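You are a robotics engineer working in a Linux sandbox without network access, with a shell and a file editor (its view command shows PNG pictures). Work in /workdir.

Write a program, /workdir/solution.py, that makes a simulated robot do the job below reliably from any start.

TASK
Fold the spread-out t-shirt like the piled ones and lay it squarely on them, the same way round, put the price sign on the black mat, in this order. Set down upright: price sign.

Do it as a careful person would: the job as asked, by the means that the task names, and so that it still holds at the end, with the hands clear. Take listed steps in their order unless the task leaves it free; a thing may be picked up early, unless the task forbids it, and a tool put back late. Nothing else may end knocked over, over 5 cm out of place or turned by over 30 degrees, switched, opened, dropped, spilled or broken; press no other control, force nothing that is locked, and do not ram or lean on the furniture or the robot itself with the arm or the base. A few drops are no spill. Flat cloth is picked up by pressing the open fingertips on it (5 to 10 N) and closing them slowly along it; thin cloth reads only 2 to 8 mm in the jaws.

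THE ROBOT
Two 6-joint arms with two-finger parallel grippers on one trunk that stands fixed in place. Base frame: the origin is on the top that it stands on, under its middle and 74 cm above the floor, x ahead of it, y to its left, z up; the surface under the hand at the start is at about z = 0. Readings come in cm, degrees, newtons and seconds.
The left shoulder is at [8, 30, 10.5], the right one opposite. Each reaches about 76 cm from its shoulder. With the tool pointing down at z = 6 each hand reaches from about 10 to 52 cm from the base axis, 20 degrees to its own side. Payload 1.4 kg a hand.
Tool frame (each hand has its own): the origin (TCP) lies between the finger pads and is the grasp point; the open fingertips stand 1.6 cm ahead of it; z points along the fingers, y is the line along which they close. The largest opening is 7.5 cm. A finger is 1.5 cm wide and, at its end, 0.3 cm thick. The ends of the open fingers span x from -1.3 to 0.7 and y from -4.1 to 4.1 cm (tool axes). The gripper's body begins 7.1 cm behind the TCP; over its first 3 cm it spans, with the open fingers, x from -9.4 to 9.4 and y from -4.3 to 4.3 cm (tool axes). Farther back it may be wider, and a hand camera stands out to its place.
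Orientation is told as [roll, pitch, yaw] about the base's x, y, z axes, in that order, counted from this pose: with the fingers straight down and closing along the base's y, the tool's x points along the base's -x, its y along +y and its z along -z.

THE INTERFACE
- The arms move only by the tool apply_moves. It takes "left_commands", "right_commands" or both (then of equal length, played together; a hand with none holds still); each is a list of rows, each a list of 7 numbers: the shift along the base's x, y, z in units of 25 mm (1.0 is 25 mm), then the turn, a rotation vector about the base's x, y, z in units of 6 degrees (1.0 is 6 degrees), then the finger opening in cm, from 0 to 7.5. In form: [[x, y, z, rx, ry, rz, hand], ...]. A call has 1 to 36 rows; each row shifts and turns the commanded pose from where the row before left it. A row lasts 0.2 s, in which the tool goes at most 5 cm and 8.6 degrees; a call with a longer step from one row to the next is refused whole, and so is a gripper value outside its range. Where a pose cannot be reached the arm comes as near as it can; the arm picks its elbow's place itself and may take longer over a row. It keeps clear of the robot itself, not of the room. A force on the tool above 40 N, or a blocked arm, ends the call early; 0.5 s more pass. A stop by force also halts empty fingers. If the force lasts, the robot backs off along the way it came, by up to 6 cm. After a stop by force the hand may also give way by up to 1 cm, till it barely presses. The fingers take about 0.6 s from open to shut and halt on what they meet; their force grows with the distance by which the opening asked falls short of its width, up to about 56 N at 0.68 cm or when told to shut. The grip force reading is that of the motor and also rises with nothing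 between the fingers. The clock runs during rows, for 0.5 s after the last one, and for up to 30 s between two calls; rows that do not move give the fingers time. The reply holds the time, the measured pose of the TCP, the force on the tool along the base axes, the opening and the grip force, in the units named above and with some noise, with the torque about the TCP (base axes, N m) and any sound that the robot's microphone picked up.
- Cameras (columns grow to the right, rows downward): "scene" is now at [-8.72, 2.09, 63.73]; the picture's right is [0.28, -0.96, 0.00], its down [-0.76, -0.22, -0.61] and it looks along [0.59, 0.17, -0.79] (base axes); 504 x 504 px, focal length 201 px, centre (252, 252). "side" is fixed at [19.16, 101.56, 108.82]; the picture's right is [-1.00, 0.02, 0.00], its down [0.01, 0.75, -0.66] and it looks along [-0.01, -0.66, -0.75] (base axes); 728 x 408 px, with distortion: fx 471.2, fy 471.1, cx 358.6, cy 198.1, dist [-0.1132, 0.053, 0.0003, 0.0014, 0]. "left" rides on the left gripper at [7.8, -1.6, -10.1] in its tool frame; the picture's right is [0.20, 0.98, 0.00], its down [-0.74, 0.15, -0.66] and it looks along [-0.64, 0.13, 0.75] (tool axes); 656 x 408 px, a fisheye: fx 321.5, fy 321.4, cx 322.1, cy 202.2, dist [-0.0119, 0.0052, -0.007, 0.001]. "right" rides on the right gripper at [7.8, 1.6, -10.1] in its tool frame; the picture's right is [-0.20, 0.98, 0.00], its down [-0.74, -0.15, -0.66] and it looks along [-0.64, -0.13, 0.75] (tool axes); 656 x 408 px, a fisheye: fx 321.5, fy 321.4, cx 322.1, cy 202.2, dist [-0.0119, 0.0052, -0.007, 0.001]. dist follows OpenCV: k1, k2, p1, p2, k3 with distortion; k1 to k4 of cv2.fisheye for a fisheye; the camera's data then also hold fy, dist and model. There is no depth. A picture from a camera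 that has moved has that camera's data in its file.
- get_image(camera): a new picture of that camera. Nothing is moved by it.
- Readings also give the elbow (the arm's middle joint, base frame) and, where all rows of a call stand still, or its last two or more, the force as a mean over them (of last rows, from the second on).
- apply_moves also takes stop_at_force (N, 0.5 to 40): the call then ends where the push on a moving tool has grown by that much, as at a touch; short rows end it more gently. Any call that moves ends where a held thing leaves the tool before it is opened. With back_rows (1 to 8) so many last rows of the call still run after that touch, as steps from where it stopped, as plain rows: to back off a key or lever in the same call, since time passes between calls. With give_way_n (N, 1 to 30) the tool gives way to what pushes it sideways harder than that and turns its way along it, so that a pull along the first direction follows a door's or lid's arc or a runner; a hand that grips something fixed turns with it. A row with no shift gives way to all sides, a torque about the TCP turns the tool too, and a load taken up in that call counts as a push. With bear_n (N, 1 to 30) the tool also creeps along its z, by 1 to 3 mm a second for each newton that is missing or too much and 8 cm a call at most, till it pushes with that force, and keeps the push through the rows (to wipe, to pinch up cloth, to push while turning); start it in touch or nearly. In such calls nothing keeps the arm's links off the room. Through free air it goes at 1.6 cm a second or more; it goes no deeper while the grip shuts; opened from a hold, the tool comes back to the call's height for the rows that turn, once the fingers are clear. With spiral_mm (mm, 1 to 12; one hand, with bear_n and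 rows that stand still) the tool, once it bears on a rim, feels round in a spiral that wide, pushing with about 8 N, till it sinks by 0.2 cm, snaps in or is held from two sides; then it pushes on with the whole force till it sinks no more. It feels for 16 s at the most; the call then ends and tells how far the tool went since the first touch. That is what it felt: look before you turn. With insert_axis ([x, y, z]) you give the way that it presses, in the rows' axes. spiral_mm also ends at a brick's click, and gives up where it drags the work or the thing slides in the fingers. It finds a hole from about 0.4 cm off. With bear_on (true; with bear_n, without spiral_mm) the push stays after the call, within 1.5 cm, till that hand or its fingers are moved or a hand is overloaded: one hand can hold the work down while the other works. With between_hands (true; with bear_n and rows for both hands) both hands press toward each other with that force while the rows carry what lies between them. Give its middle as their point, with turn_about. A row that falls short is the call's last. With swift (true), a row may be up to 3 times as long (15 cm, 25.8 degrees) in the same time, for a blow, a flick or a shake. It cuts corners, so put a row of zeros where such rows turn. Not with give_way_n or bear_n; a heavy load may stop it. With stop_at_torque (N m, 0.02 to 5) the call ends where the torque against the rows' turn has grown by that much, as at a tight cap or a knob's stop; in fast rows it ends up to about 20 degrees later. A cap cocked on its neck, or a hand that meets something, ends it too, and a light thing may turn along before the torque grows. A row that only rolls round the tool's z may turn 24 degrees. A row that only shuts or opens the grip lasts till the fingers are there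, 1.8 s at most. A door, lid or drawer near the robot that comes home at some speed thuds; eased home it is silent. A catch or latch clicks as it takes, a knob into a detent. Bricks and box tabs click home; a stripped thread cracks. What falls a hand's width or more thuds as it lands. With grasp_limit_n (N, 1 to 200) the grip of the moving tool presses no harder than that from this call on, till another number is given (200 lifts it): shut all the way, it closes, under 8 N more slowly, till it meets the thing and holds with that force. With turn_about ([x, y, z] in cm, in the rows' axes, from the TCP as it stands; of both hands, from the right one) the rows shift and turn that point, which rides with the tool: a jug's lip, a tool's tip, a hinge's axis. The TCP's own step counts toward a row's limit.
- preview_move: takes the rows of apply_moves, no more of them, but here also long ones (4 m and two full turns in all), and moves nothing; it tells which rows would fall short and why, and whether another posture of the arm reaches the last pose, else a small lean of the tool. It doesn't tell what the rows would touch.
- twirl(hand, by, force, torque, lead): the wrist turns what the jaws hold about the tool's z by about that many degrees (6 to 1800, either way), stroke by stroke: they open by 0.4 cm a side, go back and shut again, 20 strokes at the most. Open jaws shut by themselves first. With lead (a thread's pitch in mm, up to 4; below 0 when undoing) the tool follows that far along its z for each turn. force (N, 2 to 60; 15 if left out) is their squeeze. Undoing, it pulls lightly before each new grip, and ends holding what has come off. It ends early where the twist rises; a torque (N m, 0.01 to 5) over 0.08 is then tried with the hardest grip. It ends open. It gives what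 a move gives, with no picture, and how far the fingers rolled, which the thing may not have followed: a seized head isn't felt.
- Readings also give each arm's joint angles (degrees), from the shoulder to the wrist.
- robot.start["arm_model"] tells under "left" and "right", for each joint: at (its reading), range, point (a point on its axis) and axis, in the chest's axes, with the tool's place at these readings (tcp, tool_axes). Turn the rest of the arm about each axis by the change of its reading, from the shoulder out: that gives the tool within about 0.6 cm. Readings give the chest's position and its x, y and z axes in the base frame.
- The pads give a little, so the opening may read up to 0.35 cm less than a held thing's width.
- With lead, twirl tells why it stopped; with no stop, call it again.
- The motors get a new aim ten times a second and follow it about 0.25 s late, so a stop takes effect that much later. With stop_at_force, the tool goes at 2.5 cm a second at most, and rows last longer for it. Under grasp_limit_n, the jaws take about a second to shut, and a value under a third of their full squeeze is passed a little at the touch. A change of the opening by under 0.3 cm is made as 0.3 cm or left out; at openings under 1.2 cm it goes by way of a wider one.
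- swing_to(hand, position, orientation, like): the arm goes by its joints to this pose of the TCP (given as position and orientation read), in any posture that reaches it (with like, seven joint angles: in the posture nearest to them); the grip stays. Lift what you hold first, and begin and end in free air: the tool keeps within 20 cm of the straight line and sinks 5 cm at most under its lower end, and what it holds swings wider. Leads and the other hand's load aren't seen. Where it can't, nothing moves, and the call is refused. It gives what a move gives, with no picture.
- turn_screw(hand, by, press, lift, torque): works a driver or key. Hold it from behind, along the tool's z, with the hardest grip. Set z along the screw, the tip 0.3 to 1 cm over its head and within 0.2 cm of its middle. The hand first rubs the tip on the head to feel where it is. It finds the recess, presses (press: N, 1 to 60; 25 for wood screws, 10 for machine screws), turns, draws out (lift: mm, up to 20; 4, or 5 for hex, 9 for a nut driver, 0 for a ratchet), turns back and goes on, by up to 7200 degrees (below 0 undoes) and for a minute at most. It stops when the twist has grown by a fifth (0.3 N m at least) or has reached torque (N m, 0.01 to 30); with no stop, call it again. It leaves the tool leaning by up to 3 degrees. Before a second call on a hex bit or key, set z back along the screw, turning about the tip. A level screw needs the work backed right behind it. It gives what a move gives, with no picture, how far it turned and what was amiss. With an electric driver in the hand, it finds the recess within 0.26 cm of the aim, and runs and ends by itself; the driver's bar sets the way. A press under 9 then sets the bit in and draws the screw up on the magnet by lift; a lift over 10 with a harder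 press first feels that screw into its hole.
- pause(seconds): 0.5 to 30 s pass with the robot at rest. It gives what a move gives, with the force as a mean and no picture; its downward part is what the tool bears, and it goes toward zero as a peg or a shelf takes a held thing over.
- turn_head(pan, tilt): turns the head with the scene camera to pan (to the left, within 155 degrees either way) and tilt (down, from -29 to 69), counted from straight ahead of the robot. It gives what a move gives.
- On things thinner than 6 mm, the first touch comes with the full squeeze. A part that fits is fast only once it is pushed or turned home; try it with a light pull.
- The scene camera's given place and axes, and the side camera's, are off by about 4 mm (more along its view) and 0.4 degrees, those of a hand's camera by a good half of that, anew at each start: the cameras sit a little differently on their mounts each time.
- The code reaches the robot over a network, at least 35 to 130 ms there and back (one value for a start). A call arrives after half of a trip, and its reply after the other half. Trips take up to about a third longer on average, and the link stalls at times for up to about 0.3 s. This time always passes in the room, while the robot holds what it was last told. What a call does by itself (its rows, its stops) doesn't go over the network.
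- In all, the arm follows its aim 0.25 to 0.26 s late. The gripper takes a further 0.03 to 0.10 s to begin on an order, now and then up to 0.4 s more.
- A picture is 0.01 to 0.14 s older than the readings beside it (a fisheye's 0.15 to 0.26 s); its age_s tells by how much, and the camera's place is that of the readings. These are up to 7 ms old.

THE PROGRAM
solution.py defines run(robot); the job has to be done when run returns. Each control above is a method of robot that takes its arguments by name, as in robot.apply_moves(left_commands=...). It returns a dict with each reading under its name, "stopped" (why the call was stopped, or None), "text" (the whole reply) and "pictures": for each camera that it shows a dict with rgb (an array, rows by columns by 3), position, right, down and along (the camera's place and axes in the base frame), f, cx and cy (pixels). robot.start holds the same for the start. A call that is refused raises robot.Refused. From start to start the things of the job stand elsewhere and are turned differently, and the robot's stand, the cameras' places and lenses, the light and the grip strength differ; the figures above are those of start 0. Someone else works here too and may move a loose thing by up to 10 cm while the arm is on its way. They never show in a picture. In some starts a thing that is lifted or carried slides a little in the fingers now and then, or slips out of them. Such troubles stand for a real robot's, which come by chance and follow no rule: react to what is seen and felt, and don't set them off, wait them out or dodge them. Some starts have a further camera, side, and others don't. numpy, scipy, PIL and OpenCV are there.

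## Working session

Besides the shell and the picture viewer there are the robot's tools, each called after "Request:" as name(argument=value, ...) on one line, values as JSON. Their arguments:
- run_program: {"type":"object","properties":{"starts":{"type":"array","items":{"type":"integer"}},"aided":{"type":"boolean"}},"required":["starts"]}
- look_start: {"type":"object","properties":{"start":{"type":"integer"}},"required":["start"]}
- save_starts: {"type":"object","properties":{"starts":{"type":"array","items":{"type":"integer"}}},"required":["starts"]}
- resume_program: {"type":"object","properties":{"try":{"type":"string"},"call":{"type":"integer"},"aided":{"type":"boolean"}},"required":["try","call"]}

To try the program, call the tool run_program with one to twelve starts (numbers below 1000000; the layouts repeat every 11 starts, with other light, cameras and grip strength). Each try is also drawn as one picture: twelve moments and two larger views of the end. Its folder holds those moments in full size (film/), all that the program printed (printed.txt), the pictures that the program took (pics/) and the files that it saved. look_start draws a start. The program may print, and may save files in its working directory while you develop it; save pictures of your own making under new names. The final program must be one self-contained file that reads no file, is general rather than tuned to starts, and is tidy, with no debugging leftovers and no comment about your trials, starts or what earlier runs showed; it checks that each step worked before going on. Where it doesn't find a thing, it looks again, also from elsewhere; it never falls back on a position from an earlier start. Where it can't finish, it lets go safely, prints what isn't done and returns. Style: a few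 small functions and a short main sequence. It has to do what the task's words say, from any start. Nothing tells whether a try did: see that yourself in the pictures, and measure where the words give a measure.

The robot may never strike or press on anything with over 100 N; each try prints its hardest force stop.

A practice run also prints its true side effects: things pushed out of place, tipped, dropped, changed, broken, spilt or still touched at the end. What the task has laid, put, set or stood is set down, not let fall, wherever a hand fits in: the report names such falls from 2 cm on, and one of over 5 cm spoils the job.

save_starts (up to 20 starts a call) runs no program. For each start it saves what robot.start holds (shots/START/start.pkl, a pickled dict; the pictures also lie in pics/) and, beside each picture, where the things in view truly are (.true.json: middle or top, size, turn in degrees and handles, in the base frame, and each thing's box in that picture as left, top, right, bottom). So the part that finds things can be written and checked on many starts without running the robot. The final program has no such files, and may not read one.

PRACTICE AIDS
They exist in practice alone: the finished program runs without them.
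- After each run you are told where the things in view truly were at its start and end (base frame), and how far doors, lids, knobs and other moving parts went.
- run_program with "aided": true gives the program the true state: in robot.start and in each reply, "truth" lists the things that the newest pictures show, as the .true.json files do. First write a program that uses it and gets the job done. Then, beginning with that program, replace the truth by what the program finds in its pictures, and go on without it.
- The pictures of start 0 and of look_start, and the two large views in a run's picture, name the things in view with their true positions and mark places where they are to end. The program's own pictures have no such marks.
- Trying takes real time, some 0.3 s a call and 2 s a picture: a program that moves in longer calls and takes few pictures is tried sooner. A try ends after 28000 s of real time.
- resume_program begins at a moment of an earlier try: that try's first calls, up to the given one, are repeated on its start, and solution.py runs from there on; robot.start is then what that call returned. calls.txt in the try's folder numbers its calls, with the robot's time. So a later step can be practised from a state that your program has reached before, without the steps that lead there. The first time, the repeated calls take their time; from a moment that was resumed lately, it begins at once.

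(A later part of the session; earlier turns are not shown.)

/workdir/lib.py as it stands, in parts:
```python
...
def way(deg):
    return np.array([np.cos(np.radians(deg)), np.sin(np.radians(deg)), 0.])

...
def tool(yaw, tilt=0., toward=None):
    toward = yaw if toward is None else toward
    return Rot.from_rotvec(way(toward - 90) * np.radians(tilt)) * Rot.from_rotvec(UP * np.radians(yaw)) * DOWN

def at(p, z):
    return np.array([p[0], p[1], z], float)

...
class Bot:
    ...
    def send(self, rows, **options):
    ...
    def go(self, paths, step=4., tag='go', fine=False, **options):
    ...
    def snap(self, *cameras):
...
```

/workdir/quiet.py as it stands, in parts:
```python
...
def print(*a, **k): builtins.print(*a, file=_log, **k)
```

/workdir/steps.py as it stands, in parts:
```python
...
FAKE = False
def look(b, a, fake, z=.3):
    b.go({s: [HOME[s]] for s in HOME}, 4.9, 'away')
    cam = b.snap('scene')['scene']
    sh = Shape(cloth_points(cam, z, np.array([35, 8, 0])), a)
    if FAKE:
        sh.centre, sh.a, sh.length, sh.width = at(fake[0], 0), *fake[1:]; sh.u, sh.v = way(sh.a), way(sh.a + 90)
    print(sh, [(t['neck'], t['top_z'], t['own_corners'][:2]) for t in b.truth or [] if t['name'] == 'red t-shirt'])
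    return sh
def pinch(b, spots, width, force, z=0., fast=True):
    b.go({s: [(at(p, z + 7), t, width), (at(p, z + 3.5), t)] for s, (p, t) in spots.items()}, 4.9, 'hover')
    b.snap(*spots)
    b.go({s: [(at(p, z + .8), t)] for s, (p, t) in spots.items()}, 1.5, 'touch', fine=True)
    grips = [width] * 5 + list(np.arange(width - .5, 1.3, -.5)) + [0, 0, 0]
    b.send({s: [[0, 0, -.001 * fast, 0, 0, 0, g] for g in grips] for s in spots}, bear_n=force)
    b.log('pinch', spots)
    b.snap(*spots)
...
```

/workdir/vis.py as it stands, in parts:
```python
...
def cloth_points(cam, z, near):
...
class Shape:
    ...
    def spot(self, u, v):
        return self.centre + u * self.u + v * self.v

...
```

```bash
cd /workdir && ls && cat lib.py && cat vis.py && cat steps.py && cat e6.py
```

```text
crops.py
e1.py
e2.py
e3.py
e4.py
e5.py
e6.py
fake.py
kin.py
lib.py
pics
quiet.py
runs
sheet.py
shots
solution.py
start0
steps.py
tmp
tools.py
tops.py
vis.py
import time
import cv2
import numpy as np
from scipy.spatial.transform import Rotation as Rot

TIP = 1.6
UP = np.array([0., 0., 1.])
DOWN = Rot.from_matrix(np.diag([-1., 1., -1.]))
np.set_printoptions(precision=1, suppress=True, linewidth=200)

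def way(deg):
    return np.array([np.cos(np.radians(deg)), np.sin(np.radians(deg)), 0.])

def heading(v):
    return np.degrees(np.arctan2(v[1], v[0]))

def tool(yaw, tilt=0., toward=None):
    toward = yaw if toward is None else toward
    return Rot.from_rotvec(way(toward - 90) * np.radians(tilt)) * Rot.from_rotvec(UP * np.radians(yaw)) * DOWN

def at(p, z):
    return np.array([p[0], p[1], z], float)

MODEL = {"left": {"point": [[6.0, 30.0, -4.09], [8.0, 29.98, 0.0], [8.0, 29.98, 0.0], [19.24, 29.88, 23.89], [44.44, 29.66, 24.98], [48.3, 29.63, 17.53], [44.3, 29.63, 14.05]], "axis": [[0.0, 0.0, -1.0], [0.0089, 1.0, 0.0], [0.0, 0.0, 0.0], [0.0089, 1.0, 0.0], [0.0089, 1.0, 0.0], [0.9999, -0.0089, -0.0126], [0.0127, 0.01, 0.9999]], "tcp": [39.74, 29.48, 1.01], "tool_axes": [[-0.9999, -0.0037, 0.0128], [-0.0038, 0.9999, -0.0099], [-0.0127, -0.01, -0.9999]]}, "right": {"point": [[6.0, -30.0, -4.09], [8.0, -29.98, 0.0], [8.0, -29.98, 0.0], [19.5, -29.86, 23.77], [44.65, -29.61, 25.65], [48.46, -29.58, 18.18], [44.44, -29.57, 14.72]], "axis": [[0.0, 0.0, 1.0], [-0.01, 1.0, 0.0], [0.0, 0.0, 0.0], [-0.01, 1.0, 0.0], [-0.01, 1.0, 0.0], [-0.9998, -0.01, 0.0187], [-0.0188, 0.0119, -0.9998]], "tcp": [39.8, -29.39, 1.71], "tool_axes": [[-0.9998, 0.006, 0.0189], [0.0062, 0.9999, 0.0118], [-0.0188, 0.0119, -0.9998]]}}

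class Arm:
    def __init__(self, model, chest):
        self.foot, shoulder, _, elbow, pitch, swivel, roll = np.array(model['point']) + chest
        centre = roll + np.array(model['axis'][6]) * np.dot(swivel - roll, model['axis'][6])
        self.offset = np.array(model['tool_axes']) @ (centre - model['tcp'] - chest) - UP * TIP
        self.upper, self.fore, self.neck = (np.linalg.norm(d) for d in (elbow - shoulder, pitch - elbow, centre - pitch))
        self.out, self.height = np.linalg.norm((shoulder - self.foot)[:2]), shoulder[2]

    def lean(self, tip, turn):
        turns = Rot.from_rotvec(np.radians(np.arange(80.))[:, None] * way(heading(tip - self.foot) - 90)) * turn
        wrist, along = tip + turns.apply(self.offset) - at(self.foot, self.height), turns.apply(UP)
        radius = np.hypot(wrist[:, 0], wrist[:, 1])
        slope = np.arctan2(along[:, 2], (along * wrist)[:, :2].sum(1) / radius)
        r, z = radius - self.out - self.neck * np.cos(slope), wrist[:, 2] - self.neck * np.sin(slope)
        span = np.hypot(r, z)
        bend = np.arccos(np.clip((span ** 2 + self.fore ** 2 - self.upper ** 2) / (2 * span * self.fore), -1, 1))
        fits = (span < self.upper + self.fore - 1) & (np.degrees(np.arctan2(z, r) - bend - slope) < 98)
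        return turns[int(np.argmax(fits))]

class Bot:
    def __init__(self, robot):
        self.robot, self.now, self.truth = robot, robot.start, None
        self.arms = {s: Arm(m, np.array(robot.start['chest position'])) for s, m in robot.start.get('arm_model', MODEL).items()}
        self.aim = {s: self.pose(s) for s in self.arms}
        self.grip = {s: float(np.clip(self.now[s + '_opening'], 0, 7.5)) for s in self.arms}
        self.grip = {s: 0. if g < 1 and self.now[s + '_grasp_force'] > 10 else g for s, g in self.grip.items()}

    def pose(self, s):
        turn = Rot.from_euler('xyz', self.now[s + '_orientation'], degrees=True) * DOWN
        return np.array(self.now[s + '_position']) + turn.apply(UP) * TIP, turn

    def log(self, tag, sides, goal=None):
        r = self.now
        print(f"{tag} {r['time_s']:.0f}s", r['stopped'] or '', *[
            f"|{s[0]} {self.pose(s)[0]}" + (f" e{self.pose(s)[0] - goal[s][0]} r{np.degrees((self.pose(s)[1] * self.aim[s][1].inv()).as_rotvec()).round().astype(int)}" if goal else '') + f" F{np.array(r[s+'_wrist_force']).round().astype(int)} g{r[s+'_opening']:.2f}" for s in sides])

    def send(self, rows, **options):
        if 'bear_n' in options:
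            options['insert_axis'] = [0, 0, -1]
        count = len(next(iter(rows.values())))
        for part in np.array_split(np.arange(count), -(-count // 36)):
            self.now = self.robot.apply_moves(**{s + '_commands': np.array(r, float)[part].tolist() for s, r in rows.items()}, **options)
            notes = [l for l in self.now['text'].splitlines() if not l.startswith(('time_s', 'left_', 'right_', 'chest', 'head pan', 'left joints', 'right joints'))]
            for line in notes:
                print('      note:', line[:300])
            self.grip.update({s: r[part[-1]][6] for s, r in rows.items()})
            if self.now['stopped'] or notes:
                self.aim.update({s: self.pose(s) for s in rows})
                return False
        if 'bear_n' in options:
            self.aim.update({s: (at(self.aim[s][0], self.pose(s)[0][2] - 1), self.aim[s][1]) for s in rows})
        return True

    def go(self, paths, step=4., tag='go', fine=False, **options):
        rows = {s: [] for s in paths}
        last = {s: self.aim[s] + (self.grip[s],) for s in paths}
        slack = {s: self.aim[s][0] - self.pose(s)[0] if fine else 0 for s in paths}
        for i in range(len(next(iter(paths.values())))):
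            goal = {s: (p[i][0] + slack[s], p[i][1], p[i][2] if len(p[i]) > 2 else last[s][2]) for s, p in paths.items()}
            for n in range(max(1, int(max(np.linalg.norm(goal[s][0] - last[s][0]) for s in paths) / step)), 200):
                new, ends, worst = {s: [] for s in paths}, dict(self.aim), 0
                for s in paths:
                    swing = (goal[s][1] * last[s][1].inv()).as_rotvec()
                    for k in np.arange(1, n + 1) / n:
                        tip = last[s][0] + (goal[s][0] - last[s][0]) * k
                        turn = self.arms[s].lean(tip, Rot.from_rotvec(swing * k) * last[s][1])
                        shift = tip - ends[s][0] - (turn.apply(UP) - ends[s][1].apply(UP)) * TIP
                        twist = np.degrees((turn * ends[s][1].inv()).as_rotvec())
                        new[s].append([*shift / 2.5, *twist / 6, goal[s][2]])
                        ends[s] = tip, turn
                        worst = max(worst, np.linalg.norm(shift) / step, np.linalg.norm(twist) / 8.5)
                        if worst > 1: break
                if worst <= 1:
                    break
            else:
                raise RuntimeError('no path')
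            for s in paths:
                rows[s] += new[s]
            last, self.aim = goal, ends
        done = self.send(rows, **options)
        self.log(tag, paths, {s: p[-1] for s, p in paths.items()})
        return done

    def snap(self, *cameras):
        out = {}
        for c in cameras:
            try:
                reply = self.robot.get_image(camera=c)
                out[c], self.truth = reply['pictures'][c], reply.get('truth')
            except self.robot.Refused:
                pass
        return out
CELL = .25
GRID = np.stack(np.meshgrid(np.arange(-8, 66, CELL), np.arange(-46, 72, CELL), [0.], indexing='ij'), -1)[:, :, 0]

def project(cam, points):
    x, y, z = np.moveaxis((points - cam['position']) @ np.array([cam['right'], cam['down'], cam['along']]).T, -1, 0)
    r = np.hypot(x, y) + 1e-9
    angle = np.arctan2(r, z)
    scale = (angle * np.polyval([*cam['dist'][::-1], 1], angle ** 2) if cam.get('model') == 'fisheye' else np.tan(angle)) / r
    pixels = np.stack([cam['cx'] + cam['f'] * x * scale, cam['cy'] + cam.get('fy', cam['f']) * y * scale], -1) - .5
    return np.where(angle[..., None] < 1.2, pixels, -1e3).astype('f4')

def top_view(cam, z):
    return cv2.remap(cam['rgb'].astype('f4'), project(cam, GRID + UP * z), None, cv2.INTER_LINEAR)

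def redness(rgb):
    return (rgb[..., 0] - rgb[..., 1]) / (rgb[..., 0] + 8)

def disk(cm):
    return cv2.getStructuringElement(cv2.MORPH_ELLIPSE, (int(cm / CELL) | 1,) * 2)

def blobs(mask, cm=1.):
    count, labels = cv2.connectedComponents(cv2.morphologyEx(mask.astype('u1'), cv2.MORPH_OPEN, disk(cm)))
    return [labels == i for i in range(1, count)]

def hull(mask):
    return cv2.fillConvexPoly(np.zeros(mask.shape, 'u1'), cv2.convexHull(cv2.findNonZero(mask.astype('u1'))), 1) > 0

def cloth_points(cam, z, near):
    rgb = top_view(cam, z)
    red = redness(rgb)
    wood = np.median(red[rgb[..., 1] > np.percentile(rgb[..., 1], 70)])
    table = hull(max(blobs((abs(red - wood) < .08) & (rgb[..., 1] > .7 * np.percentile(rgb[..., 1], 80)), 2), key=np.sum))
    parts = blobs((red > wood + .17) & (rgb[..., 0] > 45) & (rgb[..., 2] > .9 * rgb[..., 1]) & table, 1.5)
    core = max(parts, key=lambda m: np.exp(-(np.linalg.norm(GRID[m] - near, axis=1) / 15) ** 2).sum())
    return GRID[(cv2.dilate(core.astype('u1'), disk(2)) > 0) & (red > wood + .12) & table]

class Shape:
    def __init__(self, points, a):
        for _ in range(3):
            u, v = points @ way(a), points @ way(a + 90)
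            top, end = np.percentile(u, [.02, 99.5])
            rows = np.arange((top + end) / 2 + 1, end - 2)
            sides = np.array([np.percentile(v[abs(u - r) < .5], [0, 100]) for r in rows])
            a += np.degrees(np.arctan(np.polyfit(rows, sides.mean(1), 1)[0]))
        low, high = np.median(sides, 0)
        end = np.median([u[abs(v - c) < .5].max() for c in np.arange(low + 1, high - 1)])
        self.a, self.u, self.v, self.width, self.length = a, way(a), way(a + 90), high - low, end - top
        self.centre = (top + end) / 2 * self.u + (low + high) / 2 * self.v

    def spot(self, u, v):
        return self.centre + u * self.u + v * self.v

    def __repr__(self):
        return f'<{self.centre[:2]} a={self.a:.1f} {self.length:.1f}x{self.width:.1f}>'
HOME = {'left': (np.array([28., 42, 12]), tool(30)), 'right': (np.array([34., -33, 12]), tool(20))}
FAKE = False
def look(b, a, fake, z=.3):
    b.go({s: [HOME[s]] for s in HOME}, 4.9, 'away')
    cam = b.snap('scene')['scene']
    sh = Shape(cloth_points(cam, z, np.array([35, 8, 0])), a)
    if FAKE:
        sh.centre, sh.a, sh.length, sh.width = at(fake[0], 0), *fake[1:]; sh.u, sh.v = way(sh.a), way(sh.a + 90)
    print(sh, [(t['neck'], t['top_z'], t['own_corners'][:2]) for t in b.truth or [] if t['name'] == 'red t-shirt'])
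    return sh
def pinch(b, spots, width, force, z=0., fast=True):
    b.go({s: [(at(p, z + 7), t, width), (at(p, z + 3.5), t)] for s, (p, t) in spots.items()}, 4.9, 'hover')
    b.snap(*spots)
    b.go({s: [(at(p, z + .8), t)] for s, (p, t) in spots.items()}, 1.5, 'touch', fine=True)
    grips = [width] * 5 + list(np.arange(width - .5, 1.3, -.5)) + [0, 0, 0]
    b.send({s: [[0, 0, -.001 * fast, 0, 0, 0, g] for g in grips] for s in spots}, bear_n=force)
    b.log('pinch', spots)
    b.snap(*spots)
def release(b, sides, out):
    b.go({s: [(p + UP * .1, t, 2.5), (p + UP * .2, t), (p + out + UP * 2, t), (p + out + UP * 7, t)] for s in sides for p, t in [b.aim[s]]}, 3., 'off')
def drape(b, sh, side, flap, drag, P):
    inward = -side * sh.v; w = side * (sh.width / 2 - flap)
    spots = {'right': (sh.spot(4.3 - sh.length / 2, w), tool(sh.a)), 'left': (sh.spot(sh.length / 2 - 2.5, w), tool(sh.a))}
    pinch(b, spots, P['width'], 6, fast=P['fast'])
    def keys(s, path):
        p = spots[s][0] + sh.u * P['taut'] * (1 if s == 'left' else -1)
        return [(at(p + inward * d, h), tool(sh.a, roll, heading(inward))) for d, h, roll in path]
    H = P['H']; far = side < 0
    b.go({s: keys(s, [(2, 4, 0), (H - 4, H, -8 if far else 22)]) for s in spots}, 3., 'lift')
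    roll = 0 if far else 15
    b.go({s: keys(s, [(H - 7, H - 6.5, 0 if far else 20), (6 - drag, 4.5, roll), (P['width'] / 2 - 1 - drag, 1.5, roll)]) for s in spots}, 2., 'lay')
    release(b, spots, -inward)
def half(b, sh, P):
    w = sh.width / 2 - P['inset']; a = sh.a
    def spots(c, z, w, k=0):
        return {'left': (at(c + w * way(a + 90), z), tool(a - 90, 28, a - 90)), 'right': (at(c - w * way(a + 90), z), tool(a + 90, 18, a + 90))}
    c = sh.spot(P['bias'], 0)
    pinch(b, spots(c, 0, w), P['hw'], P['hf'], fast=P['fast'])
    w += P['htaut']; h = P['h']
    def path(*keys):
        return {s: [spots(c + d * sh.u, z, w, 1)[s] for d, z in keys] for s in HOME}
    b.go(path((0, 5), (-P['back'], h)), 3., 'lift')
    b.snap('scene')
    e = P['end']
    b.go(path((e - 17, h - 1.5), (e - 7, h / 2), (e, 2.)), 2.5, 'lay')
    b.snap('left', 'right')
    release(b, HOME, sh.u * 1.5)
def slide(b, sh, C, A, grips, z0=.5):
    c, a = sh.centre, sh.a
    def spots(c, a, z):
        return {s: (at(c + du * way(a) + dv * way(a + 90), z), tool(a)) for s, (du, dv) in grips.items()}
    b.go({s: [(at(p, 9), t, 6.), (at(p, z0), t)] for s, (p, t) in spots(c, a, 0).items()}, 4.5, 'down')
    b.send({s: [[0] * 6 + [6.]] * 4 for s in grips}, bear_n=3)
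    z = {s: b.aim[s][0][2] for s in grips}
    b.go({s: [spots(c + (C - c) * k, a + (A - a) * k, z[s])[s] for k in np.linspace(0, 1, 9)[1:]] for s in grips}, 4., 'spin', bear_n=3)
    b.go({s: [(at(p, 8), t)] for s in grips for p, t in [b.aim[s]]}, 4., 'up')
PILE = np.array([44., 52.3, 0])
def view(b):
    b.go({'left': [(at(b.aim['left'][0], 14), b.aim['left'][1], 7.5), (at([38, 52], 24), tool(0, 20))]}, 4.9, 'view')
    b.snap('left')
    b.go({'left': [(at([14, 58], 14), tool(70))]}, 4.9, 'aside')
    b.snap('scene', 'side')
    print([t for t in b.truth if 'shirt' in t['name']])
def run(robot):
    b = Bot(robot)
    sh = look(b, 45, ((37.3, 13.2), 47, 22.3, 20.6), 1.5)
    C = np.array([44, 27., 0]); c, a = sh.centre, sh.a
    b.go({'left': [(at(c, 10), tool(a), 7.5), (at(c, 2.5), tool(a))]}, 4.5, 'down')
    b.send({'left': [[0] * 6 + [7.5]] * 4}, bear_n=3)
    z = b.aim['left'][0][2]
    b.go({'left': [(at(C, z), tool(-3))]}, 2., 'slide', bear_n=3)
    b.go({'left': [(at(C, 9), tool(0))]}, 4., 'up')
    b.go({'left': [(at([14, 58], 14), tool(70))]}, 4.9, 'aside')
    cam = b.snap('scene')['scene']; pts = cloth_points(cam, 1.5, C)
    sh = Shape(pts[pts[:, 1] < 40], 0) if not FAKE else sh
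    if FAKE: sh.centre, sh.a, sh.u, sh.v = C, 0, way(0), way(90)
    print(sh)
    p = sh.spot(0, sh.width / 2 - 2); T = tool(sh.a, 10, sh.a - 90)
    pinch(b, {'left': (p, T)}, 6.5, 7, z=1.)
    b.go({'left': [(at(p, 8.5), tool(0))]}, 2., 'lift'); b.snap('left', 'scene', 'side')
    b.go({'left': [(at([44, 46], 8.5), tool(0))]}, 1.5, 'drag'); b.snap('left', 'side')
    b.go({'left': [(at([44, 52], 7.5), tool(0))]}, 1.5, 'drag'); b.snap('left', 'side')
    b.go({'left': [(at([44, 52.3 + sh.width / 2 - 2], 6), tool(0))]}, 1.5, 'drag'); b.snap('left')
    release(b, ['left'], way(90))
    view(b)
```

Request:
resume_program(try="009_start3", call=65, aided=true)

```text
start 3: the program ran to its end; ended at 124 s after 31 calls; force stops 0; side effects: none; picture: runs/010_start3/film.png
truly, at the start (base frame, cm): red t-shirt middle [35.4, 11.7, 0.2], its own corners (two of the hem, then the upper outer ends) [[59.7, -3.3, 0.2], [57.3, 29.9, 0.2], [22.2, 36.0, 0.3], [25.8, -14.3, 0.3]], the middle of its top edge [15.2, 10.2, 0.2], 100% lying open; price sign middle [2.1, -13.1, 3.0], turned -128.0 degrees; black mat top [21.0, 47.0, 0.2], turned 90.0 degrees; folded red t-shirt middle [44.2, 52.2, 3.1], turned 91.0 degrees; folded red t-shirt middle [43.1, 52.9, 1.0], turned 89.0 degrees
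truly, at the end (base frame, cm): red t-shirt middle [46.2, 52.9, 5.6], its own corners (two of the hem, then the upper outer ends) [[44.0, 41.7, 0.7], [44.3, 55.4, 4.3], [41.4, 50.9, 5.7], [40.4, 49.1, 4.2]], the middle of its top edge [36.5, 52.5, 4.3], 28% lying open; price sign middle [2.1, -13.1, 3.0], turned -128.0 degrees; black mat top [21.0, 47.0, 0.2], turned 90.0 degrees; folded red t-shirt middle [44.2, 52.2, 3.1], turned 91.0 degrees; folded red t-shirt middle [43.1, 52.9, 1.0], turned 89.0 degrees
away 91s  |l [27.8 42.  11.9] e[-0.2  0.  -0.1] r[0 0 0] F[-5 -2 -3] g2.49 |r [ 33.7 -32.9  11.4] e[-0.3  0.1 -0.6] r[0 1 0] F[ 1  0 -3] g2.49
<[37.3 13.1] a=48.6 22.3x20.6> [([30.3, 8.0, 0.2], 3.9, [[44.6, 11.1, 0.1], [36.2, 16.7, 0.1]])]
down 94s  |l [36.5 13.3  3.2] e[-0.8  0.1  0.7] r[0 2 0] F[-1  0  1] g7.50
slide 97s  |l [43.5 26.   0.9] e[-0.5 -1.  -0.6] r[0 0 4] F[-8 -1  4] g7.50
up 99s  |l [44.4 26.8  8.1] e[ 0.4 -0.2 -0.9] r[ 0 -1  0] F[-5  0 -1] g7.50
aside 101s  |l [14.  58.1 13.4] e[-0.   0.1 -0.6] r[0 1 2] F[-2 -5 -3] g7.50
<[42.5 25.1] a=-5.5 22.4x21.6>
hover 104s  |l [43.1 33.8  4.7] e[-0.2 -0.   0.2] r[1 1 2] F[-1  1  1] g6.51
touch 105s  |l [43.7 34.   1.9] e[0.4 0.1 0.1] r[2 0 2] F[ 1 -2  2] g6.51
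pinch 109s  |l [43.9 32.7  0.8] F[ 5  0 11] g0.99
lift 111s  |l [43.5 33.7  6.1] e[ 0.2 -0.2 -2.4] r[-1  1  0] F[ 0  1 -3] g0.90
drag 114s  |l [44.  45.6  7.5] e[ 0.  -0.4 -1. ] r[0 0 2] F[-8 -4 -3] g0.90
drag 116s  |l [43.9 51.2  6.7] e[-0.1 -0.8 -0.8] r[-1  1  2] F[-6 -4 -2] g0.93
drag 118s  |l [43.6 59.1  6.2] e[-0.4 -2.1  0.2] r[-2  1  2] F[-7 -8  2] g0.93
off 119s  |l [44.2 61.6 10.9] e[ 0.2 -0.5 -2.1] r[-1  1  2] F[2 0 1] g2.52
view 121s  |l [38.5 52.8 23.1] e[ 0.5  0.8 -0.9] r[2 0 1] F[5 2 6] g7.50
aside 123s  |l [14.2 58.  13.3] e[ 0.2 -0.  -0.7] r[0 0 0] F[ 0 -1  3] g7.50
[{'name': 'red t-shirt', 'centre': [46.2, 52.9, 5.6], 'corners': [[38.5, 40.8, 4.4], [55.3, 42.9, 5.4], [53.5, 63.0, 5.5], [37.8, 63.2, 3.7]], 'top_z': 9.4, 'own_corners': [[44.0, 41.7, 0.7], [44.3, 55.4, 4.3], [41.4, 50.9, 5.7], [40.4, 49.1, 4.2]], 'lies_open': 0.28, 'neck': [36.5, 52.5, 4.3]}, {'name': 'folded red t-shirt', 'centre': [44.2, 52.2, 3.1], 'size': [18.9, 22.9, 2.1], 'yaw': 91.0, 'tilt': 0, 'foot_top_z': [2.1, 4.2]}, {'name': 'folded red t-shirt', 'centre': [43.1, 52.9, 1.0], 'size': [18.9, 22.9, 2.1], 'yaw': 89.0, 'tilt': 0, 'foot_top_z': [-0.2, 2.2]}]
```

View /workdir/runs/010_start3/film.png

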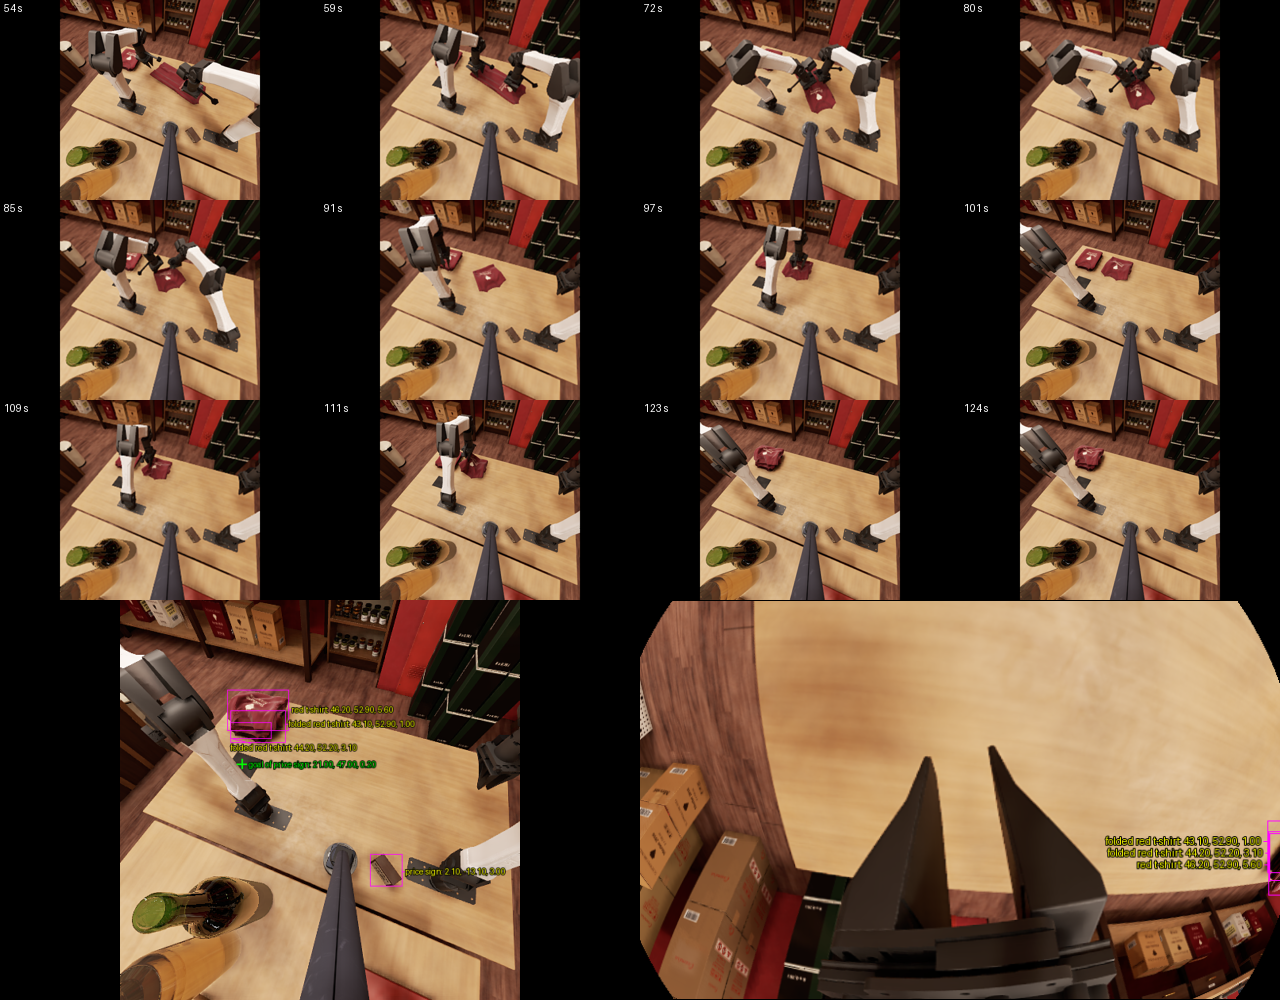

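```bash
cd /workdir && ls runs/010_start3/pics/*.png runs/010_start3/film && cat sheet.py crops.py tops.py
```

```text
runs/010_start3/pics/084_scene.png
runs/010_start3/pics/091_scene.png
runs/010_start3/pics/093_left.png
runs/010_start3/pics/097_left.png
runs/010_start3/pics/099_left.png
runs/010_start3/pics/100_scene.png
runs/010_start3/pics/101_side.png
runs/010_start3/pics/103_left.png
runs/010_start3/pics/104_side.png
runs/010_start3/pics/106_left.png
runs/010_start3/pics/107_side.png
runs/010_start3/pics/110_left.png
runs/010_start3/pics/113_left.png
runs/010_start3/pics/115_scene.png
runs/010_start3/pics/116_side.png

runs/010_start3/film:
00_54s.png
01_59s.png
02_72s.png
03_80s.png
04_85s.png
05_91s.png
06_97s.png
07_101s.png
08_109s.png
09_111s.png
10_123s.png
11_124s.png
import sys, glob, os, numpy as np, cv2
from tools import *
def sheet(paths,out='tmp/z.png',cols=3,w=656,h=408):
    ims=[]
    for p in paths:
        im=cv2.imread(p)
        if 'scene' in p or 'film' in p:
            im=im[40:400,20:460] if im.shape[0]==504 else im
        s=min(w/im.shape[1],h/im.shape[0]); im=cv2.resize(im,None,fx=s,fy=s,interpolation=cv2.INTER_CUBIC if s>1 else cv2.INTER_AREA)
        c=np.zeros((h,w,3),np.uint8); c[:im.shape[0],:im.shape[1]]=im[:h,:w]
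        cv2.putText(c,os.path.basename(p),(5,18),0,.6,(0,255,255),2); ims.append(c)
    while len(ims)%cols: ims.append(ims[0]*0)
    cv2.imwrite(out,np.vstack([np.hstack(ims[i:i+cols]) for i in range(0,len(ims),cols)]))
if __name__=='__main__':
    d=glob.glob(f'runs/{sys.argv[1]}*')[0]
    ps=sorted(sum([glob.glob(f'{d}/pics/{a}.png') for a in sys.argv[2:]],[]))
    sheet(ps)
import sys, glob, os
from tools import *
def crop(q, at=(36,12,2), rad=24, size=(480,340)):
    im=cv2.imread(q); cam=loadpic(q)
    if 'scene' in q or 'side' in q:
        u,v=project(cam,at); r=cam['f']*rad/np.linalg.norm(np.array(cam['position'])-at)
        im=cv2.getRectSubPix(im,(int(2*r*size[0]/size[1]*.8),int(1.6*r)),(float(u),float(v)))
    im=cv2.resize(im,size,interpolation=cv2.INTER_CUBIC); cv2.putText(im,q.split('/')[1][-6:]+' '+os.path.basename(q)[:-4],(4,14),0,.5,(0,255,255),1)
    return im
def grid(ims,cols=4,out='tmp/z.png'):
    while len(ims)%cols: ims.append(ims[0]*0)
    cv2.imwrite(out,np.vstack([np.hstack(ims[i:i+cols]) for i in range(0,len(ims),cols)]))
def pics(d): return sorted(glob.glob(glob.glob(f'runs/{d}')[0]+'/pics/*.png'))
if __name__=='__main__':
    p=pics(sys.argv[1]); at=eval(sys.argv[3]) if len(sys.argv)>3 else (36,12,2)
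    grid([crop(p[int(i)],at) for i in sys.argv[2].split(',')],3)
import sys
from tools import *
import glob
run=sys.argv[1]; idx=[int(v) for v in sys.argv[2].split(',')]
x,y=((5,61),(-22,44)) if len(sys.argv)<4 else eval(sys.argv[3])
rows=[]
ds=sorted(glob.glob(f'runs/{run}_start*'),key=lambda d:int(d.split('start')[1]))
s=min(7,1900/len(ds)/(y[1]-y[0])) if len(ds)<=4 or len(idx)>1 else 7
for i in idx:
    ims=[]
    for d in ds:
        ps=sorted(glob.glob(f'{d}/pics/*scene.png'))
        im=ortho(loadpic(ps[min(i,len(ps)-1)]),z=1,x=x,y=y,s=s,grid=s>5)
        cv2.putText(im,d.split('start')[1],(5,20),0,.7,(0,255,255),2); ims.append(im)
    if len(idx)==1 and len(ims)>4:
        while len(ims)%4: ims.append(ims[0]*0)
        rows+=[np.hstack(ims[k:k+4]) for k in range(0,len(ims),4)]
    else: rows.append(np.hstack(ims))
cv2.imwrite('tmp/z.png',np.vstack(rows))
```

```bash
cd /workdir && python crops.py 010_start3 1,2,3,4,6,7,8,9,10,11,12,14 "(44,42,3)"
```

```text
(no output)
```

View /workdir/tmp/z.png

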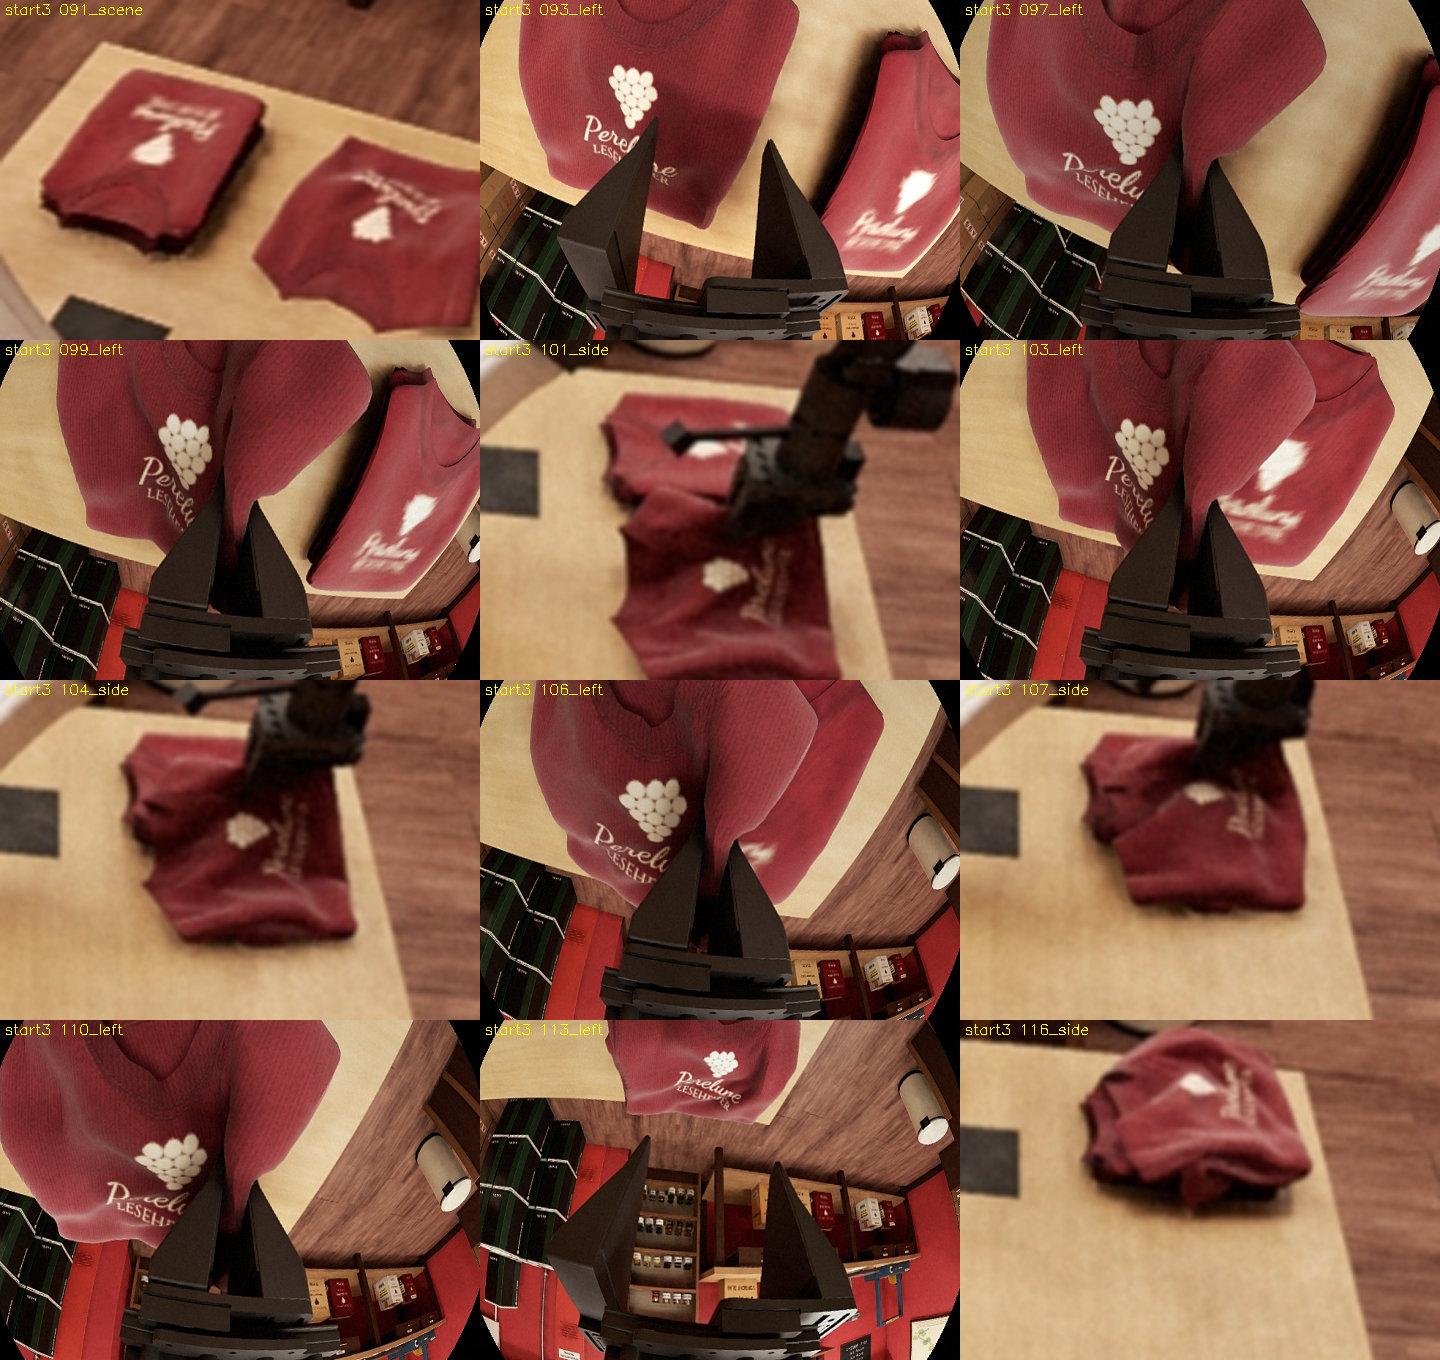

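```bash
cd /workdir && cat > e7.py <<'EOF'
PILE = np.array([44., 52.3, 0])
def view(b):
    b.go({'left': [(at(b.aim['left'][0], 14), tool(0), 7.5), (at([36, 52], 24), tool(0, 0))]}, 4.9, 'view')
    b.snap('left')
    b.go({'left': [(at([14, 58], 14), tool(70))]}, 4.9, 'aside')
    b.snap('scene', 'side')
    print([t for t in b.truth if 'shirt' in t['name']])
def run(robot):
    b = Bot(robot)
    sh = look(b, 45, ((37.3, 13.2), 47, 22.3, 20.6), 1.5)
    C = np.array([25.5, 30., 0]); c, a = sh.centre, sh.a
    b.go({'left': [(at(c, 10), tool(a), 7.5), (at(c, 2.5), tool(a))]}, 4.5, 'down')
    b.send({'left': [[0] * 6 + [7.5]] * 4}, bear_n=3)
    z = b.aim['left'][0][2]
    b.go({'left': [(at([29, 22], z), tool(15)), (at(C, z), tool(2))]}, 2., 'slide', bear_n=3)
    b.go({'left': [(at(C, 9), tool(0))]}, 4., 'up')
    b.go({'left': [(at([14, 58], 14), tool(70))]}, 4.9, 'aside')
    cam = b.snap('scene')['scene']; pts = cloth_points(cam, 1.5, C)
    sh = Shape(pts[pts[:, 1] < 41.5], 0) if not FAKE else sh
    if FAKE: sh.centre, sh.a, sh.u, sh.v = C, 0, way(0), way(90)
    print(sh)
    p = sh.spot(sh.length / 2 - 2, sh.width / 2 - 2.5); T = tool(sh.a)
    pinch(b, {'left': (p, T)}, 4.5, 7, z=1.5)
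    b.go({'left': [(at(p, 8.5), tool(0))]}, 2., 'lift'); b.snap('left', 'scene', 'side')
    q = PILE + [sh.length / 2 - 1.5, sh.width / 2 - 2.5, 0]
    b.go({'left': [(at(p + (q - p) * .35, 7.5), tool(0))]}, 1.5, 'drag'); b.snap('left', 'side')
    b.go({'left': [(at(p + (q - p) * .7, 7), tool(0))]}, 1.5, 'drag'); b.snap('left', 'side')
    b.go({'left': [(at(q, 6.5), tool(0))]}, 1.5, 'drag'); b.snap('left')
    b.go({'left': [(at(q, 6.5), tool(0), 3), (at(q, 6.6), tool(0), 3), (at(q, 12), tool(0), 3)]}, 2, 'off')
    view(b)
EOF
cat lib.py vis.py steps.py e7.py > solution.py && cat fake.py | head -60
```

```text
import numpy as np, json, glob
from kin import *
import kin
from tools import start
def selfclear(side,q):
    C=capsules(side,q); y=30 if side=='left' else -30
    obs=dict(base=(np.array([6,y,0.]),np.array([6,y,10.]),5.),upper=C['upper'],mastfoot=(np.array([0,0,0.]),np.array([0,0,6.]),5.5),mast=(np.array([0,0,8.]),np.array([-12,0,45.]),2.5))
    return min((round(segd(C[i][0],C[i][1],b[0],b[1])-C[i][2]-b[2],1),i,j) for i in ('body','cam','fing','hand','motor') for j,b in obs.items())
def lowest(side,q):
    P,A=fk(side,q); x,y,z=A.T
    pts=[P-z*7.1+a*x*9.4+b*y*4.3 for a in(-1,1) for b in(-1,1)]+[P-z*10+x*10+b*y*2 for b in (-1,1)]
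    return min(p[2] for p in pts)
class Fake:
    class Refused(Exception): pass
    def __init__(s,i,verbose=True):
        s.start=start(i); s.now=dict(s.start); s.t=0; s.verbose=verbose; s.worst=[]
        T={}
        for f in glob.glob(f'/workdir/shots/{i}/pics/*.true.json'):
            for t in json.load(open(f))['things']: T[t['name']+str(t.get('centre'))]=t
        s.start['truth']=list(T.values())
        s.P={k:np.array(s.start[k+'_position'],float) for k in('left','right')}; s.A={k:ori(*s.start[k+'_orientation']) for k in s.P}
        s.q={k:np.array(s.start[k+'_joint angles']) for k in s.P}
    def apply_moves(s,left_commands=None,right_commands=None,**o):
        cm={k:v for k,v in(('left',left_commands),('right',right_commands)) if v}
        n=len(next(iter(cm.values()))); assert n<=36 and all(len(v)==n for v in cm.values())
        err=(0,);cl=(99,);sc=(99,);lo=99
        for i in range(n):
            for k,v in cm.items():
                r=np.array(v[i]); assert np.linalg.norm(r[:3])<=2.001*(3 if o.get('swift') else 1) and np.linalg.norm(r[3:6])*6<=24.01 and 0<=r[6]<=7.5,r
                s.P[k]=s.P[k]+r[:3]*2.5; s.A[k]=Rot.from_rotvec(np.radians(r[3:6]*6)).as_matrix()@s.A[k]
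                if r[:6].any():
                    s.q[k],e=ik(k,s.P[k],s.A[k],s.q[k]); err=max(err,(round(e,1),k,i)); sc=min(sc,selfclear(k,s.q[k])+(k,i)); lo=min(lo,lowest(k,s.q[k]))
                s.now[k+'_opening']=max(r[6],.3); s.now[k+'_grasp_force']=50 if r[6]<.1 else 0
            cl=min(cl,clearance(s.q['left'],s.q['right'])+(i,))
        s.t+=n*.2+.6
        bad=err[0]>.25 or cl[0]<4 or sc[0]<3.5 or lo<1.5
        if s.verbose or bad: print('   ','!!!' if bad else 'ok ',n,'rows err',*err,'| arms',*cl,'| self',*sc,'| low %.1f'%lo)
        for k in s.P:
            s.now[k+'_position']=list(s.P[k]); s.now[k+'_orientation']=list(Rot.from_matrix(s.A[k]@kin.DOWN).as_euler('xyz',degrees=True)); s.now[k+'_joint angles']=list(s.q[k])
        s.now['time_s']=s.t; s.now['text']=''
        return dict(s.now)
    def get_image(s,camera): return {'pictures':{camera:s.start['pictures'][camera]},'truth':s.start['truth']}
    def turn_head(s,**k): return dict(s.now)
    def pause(s,**k): return dict(s.now)
```

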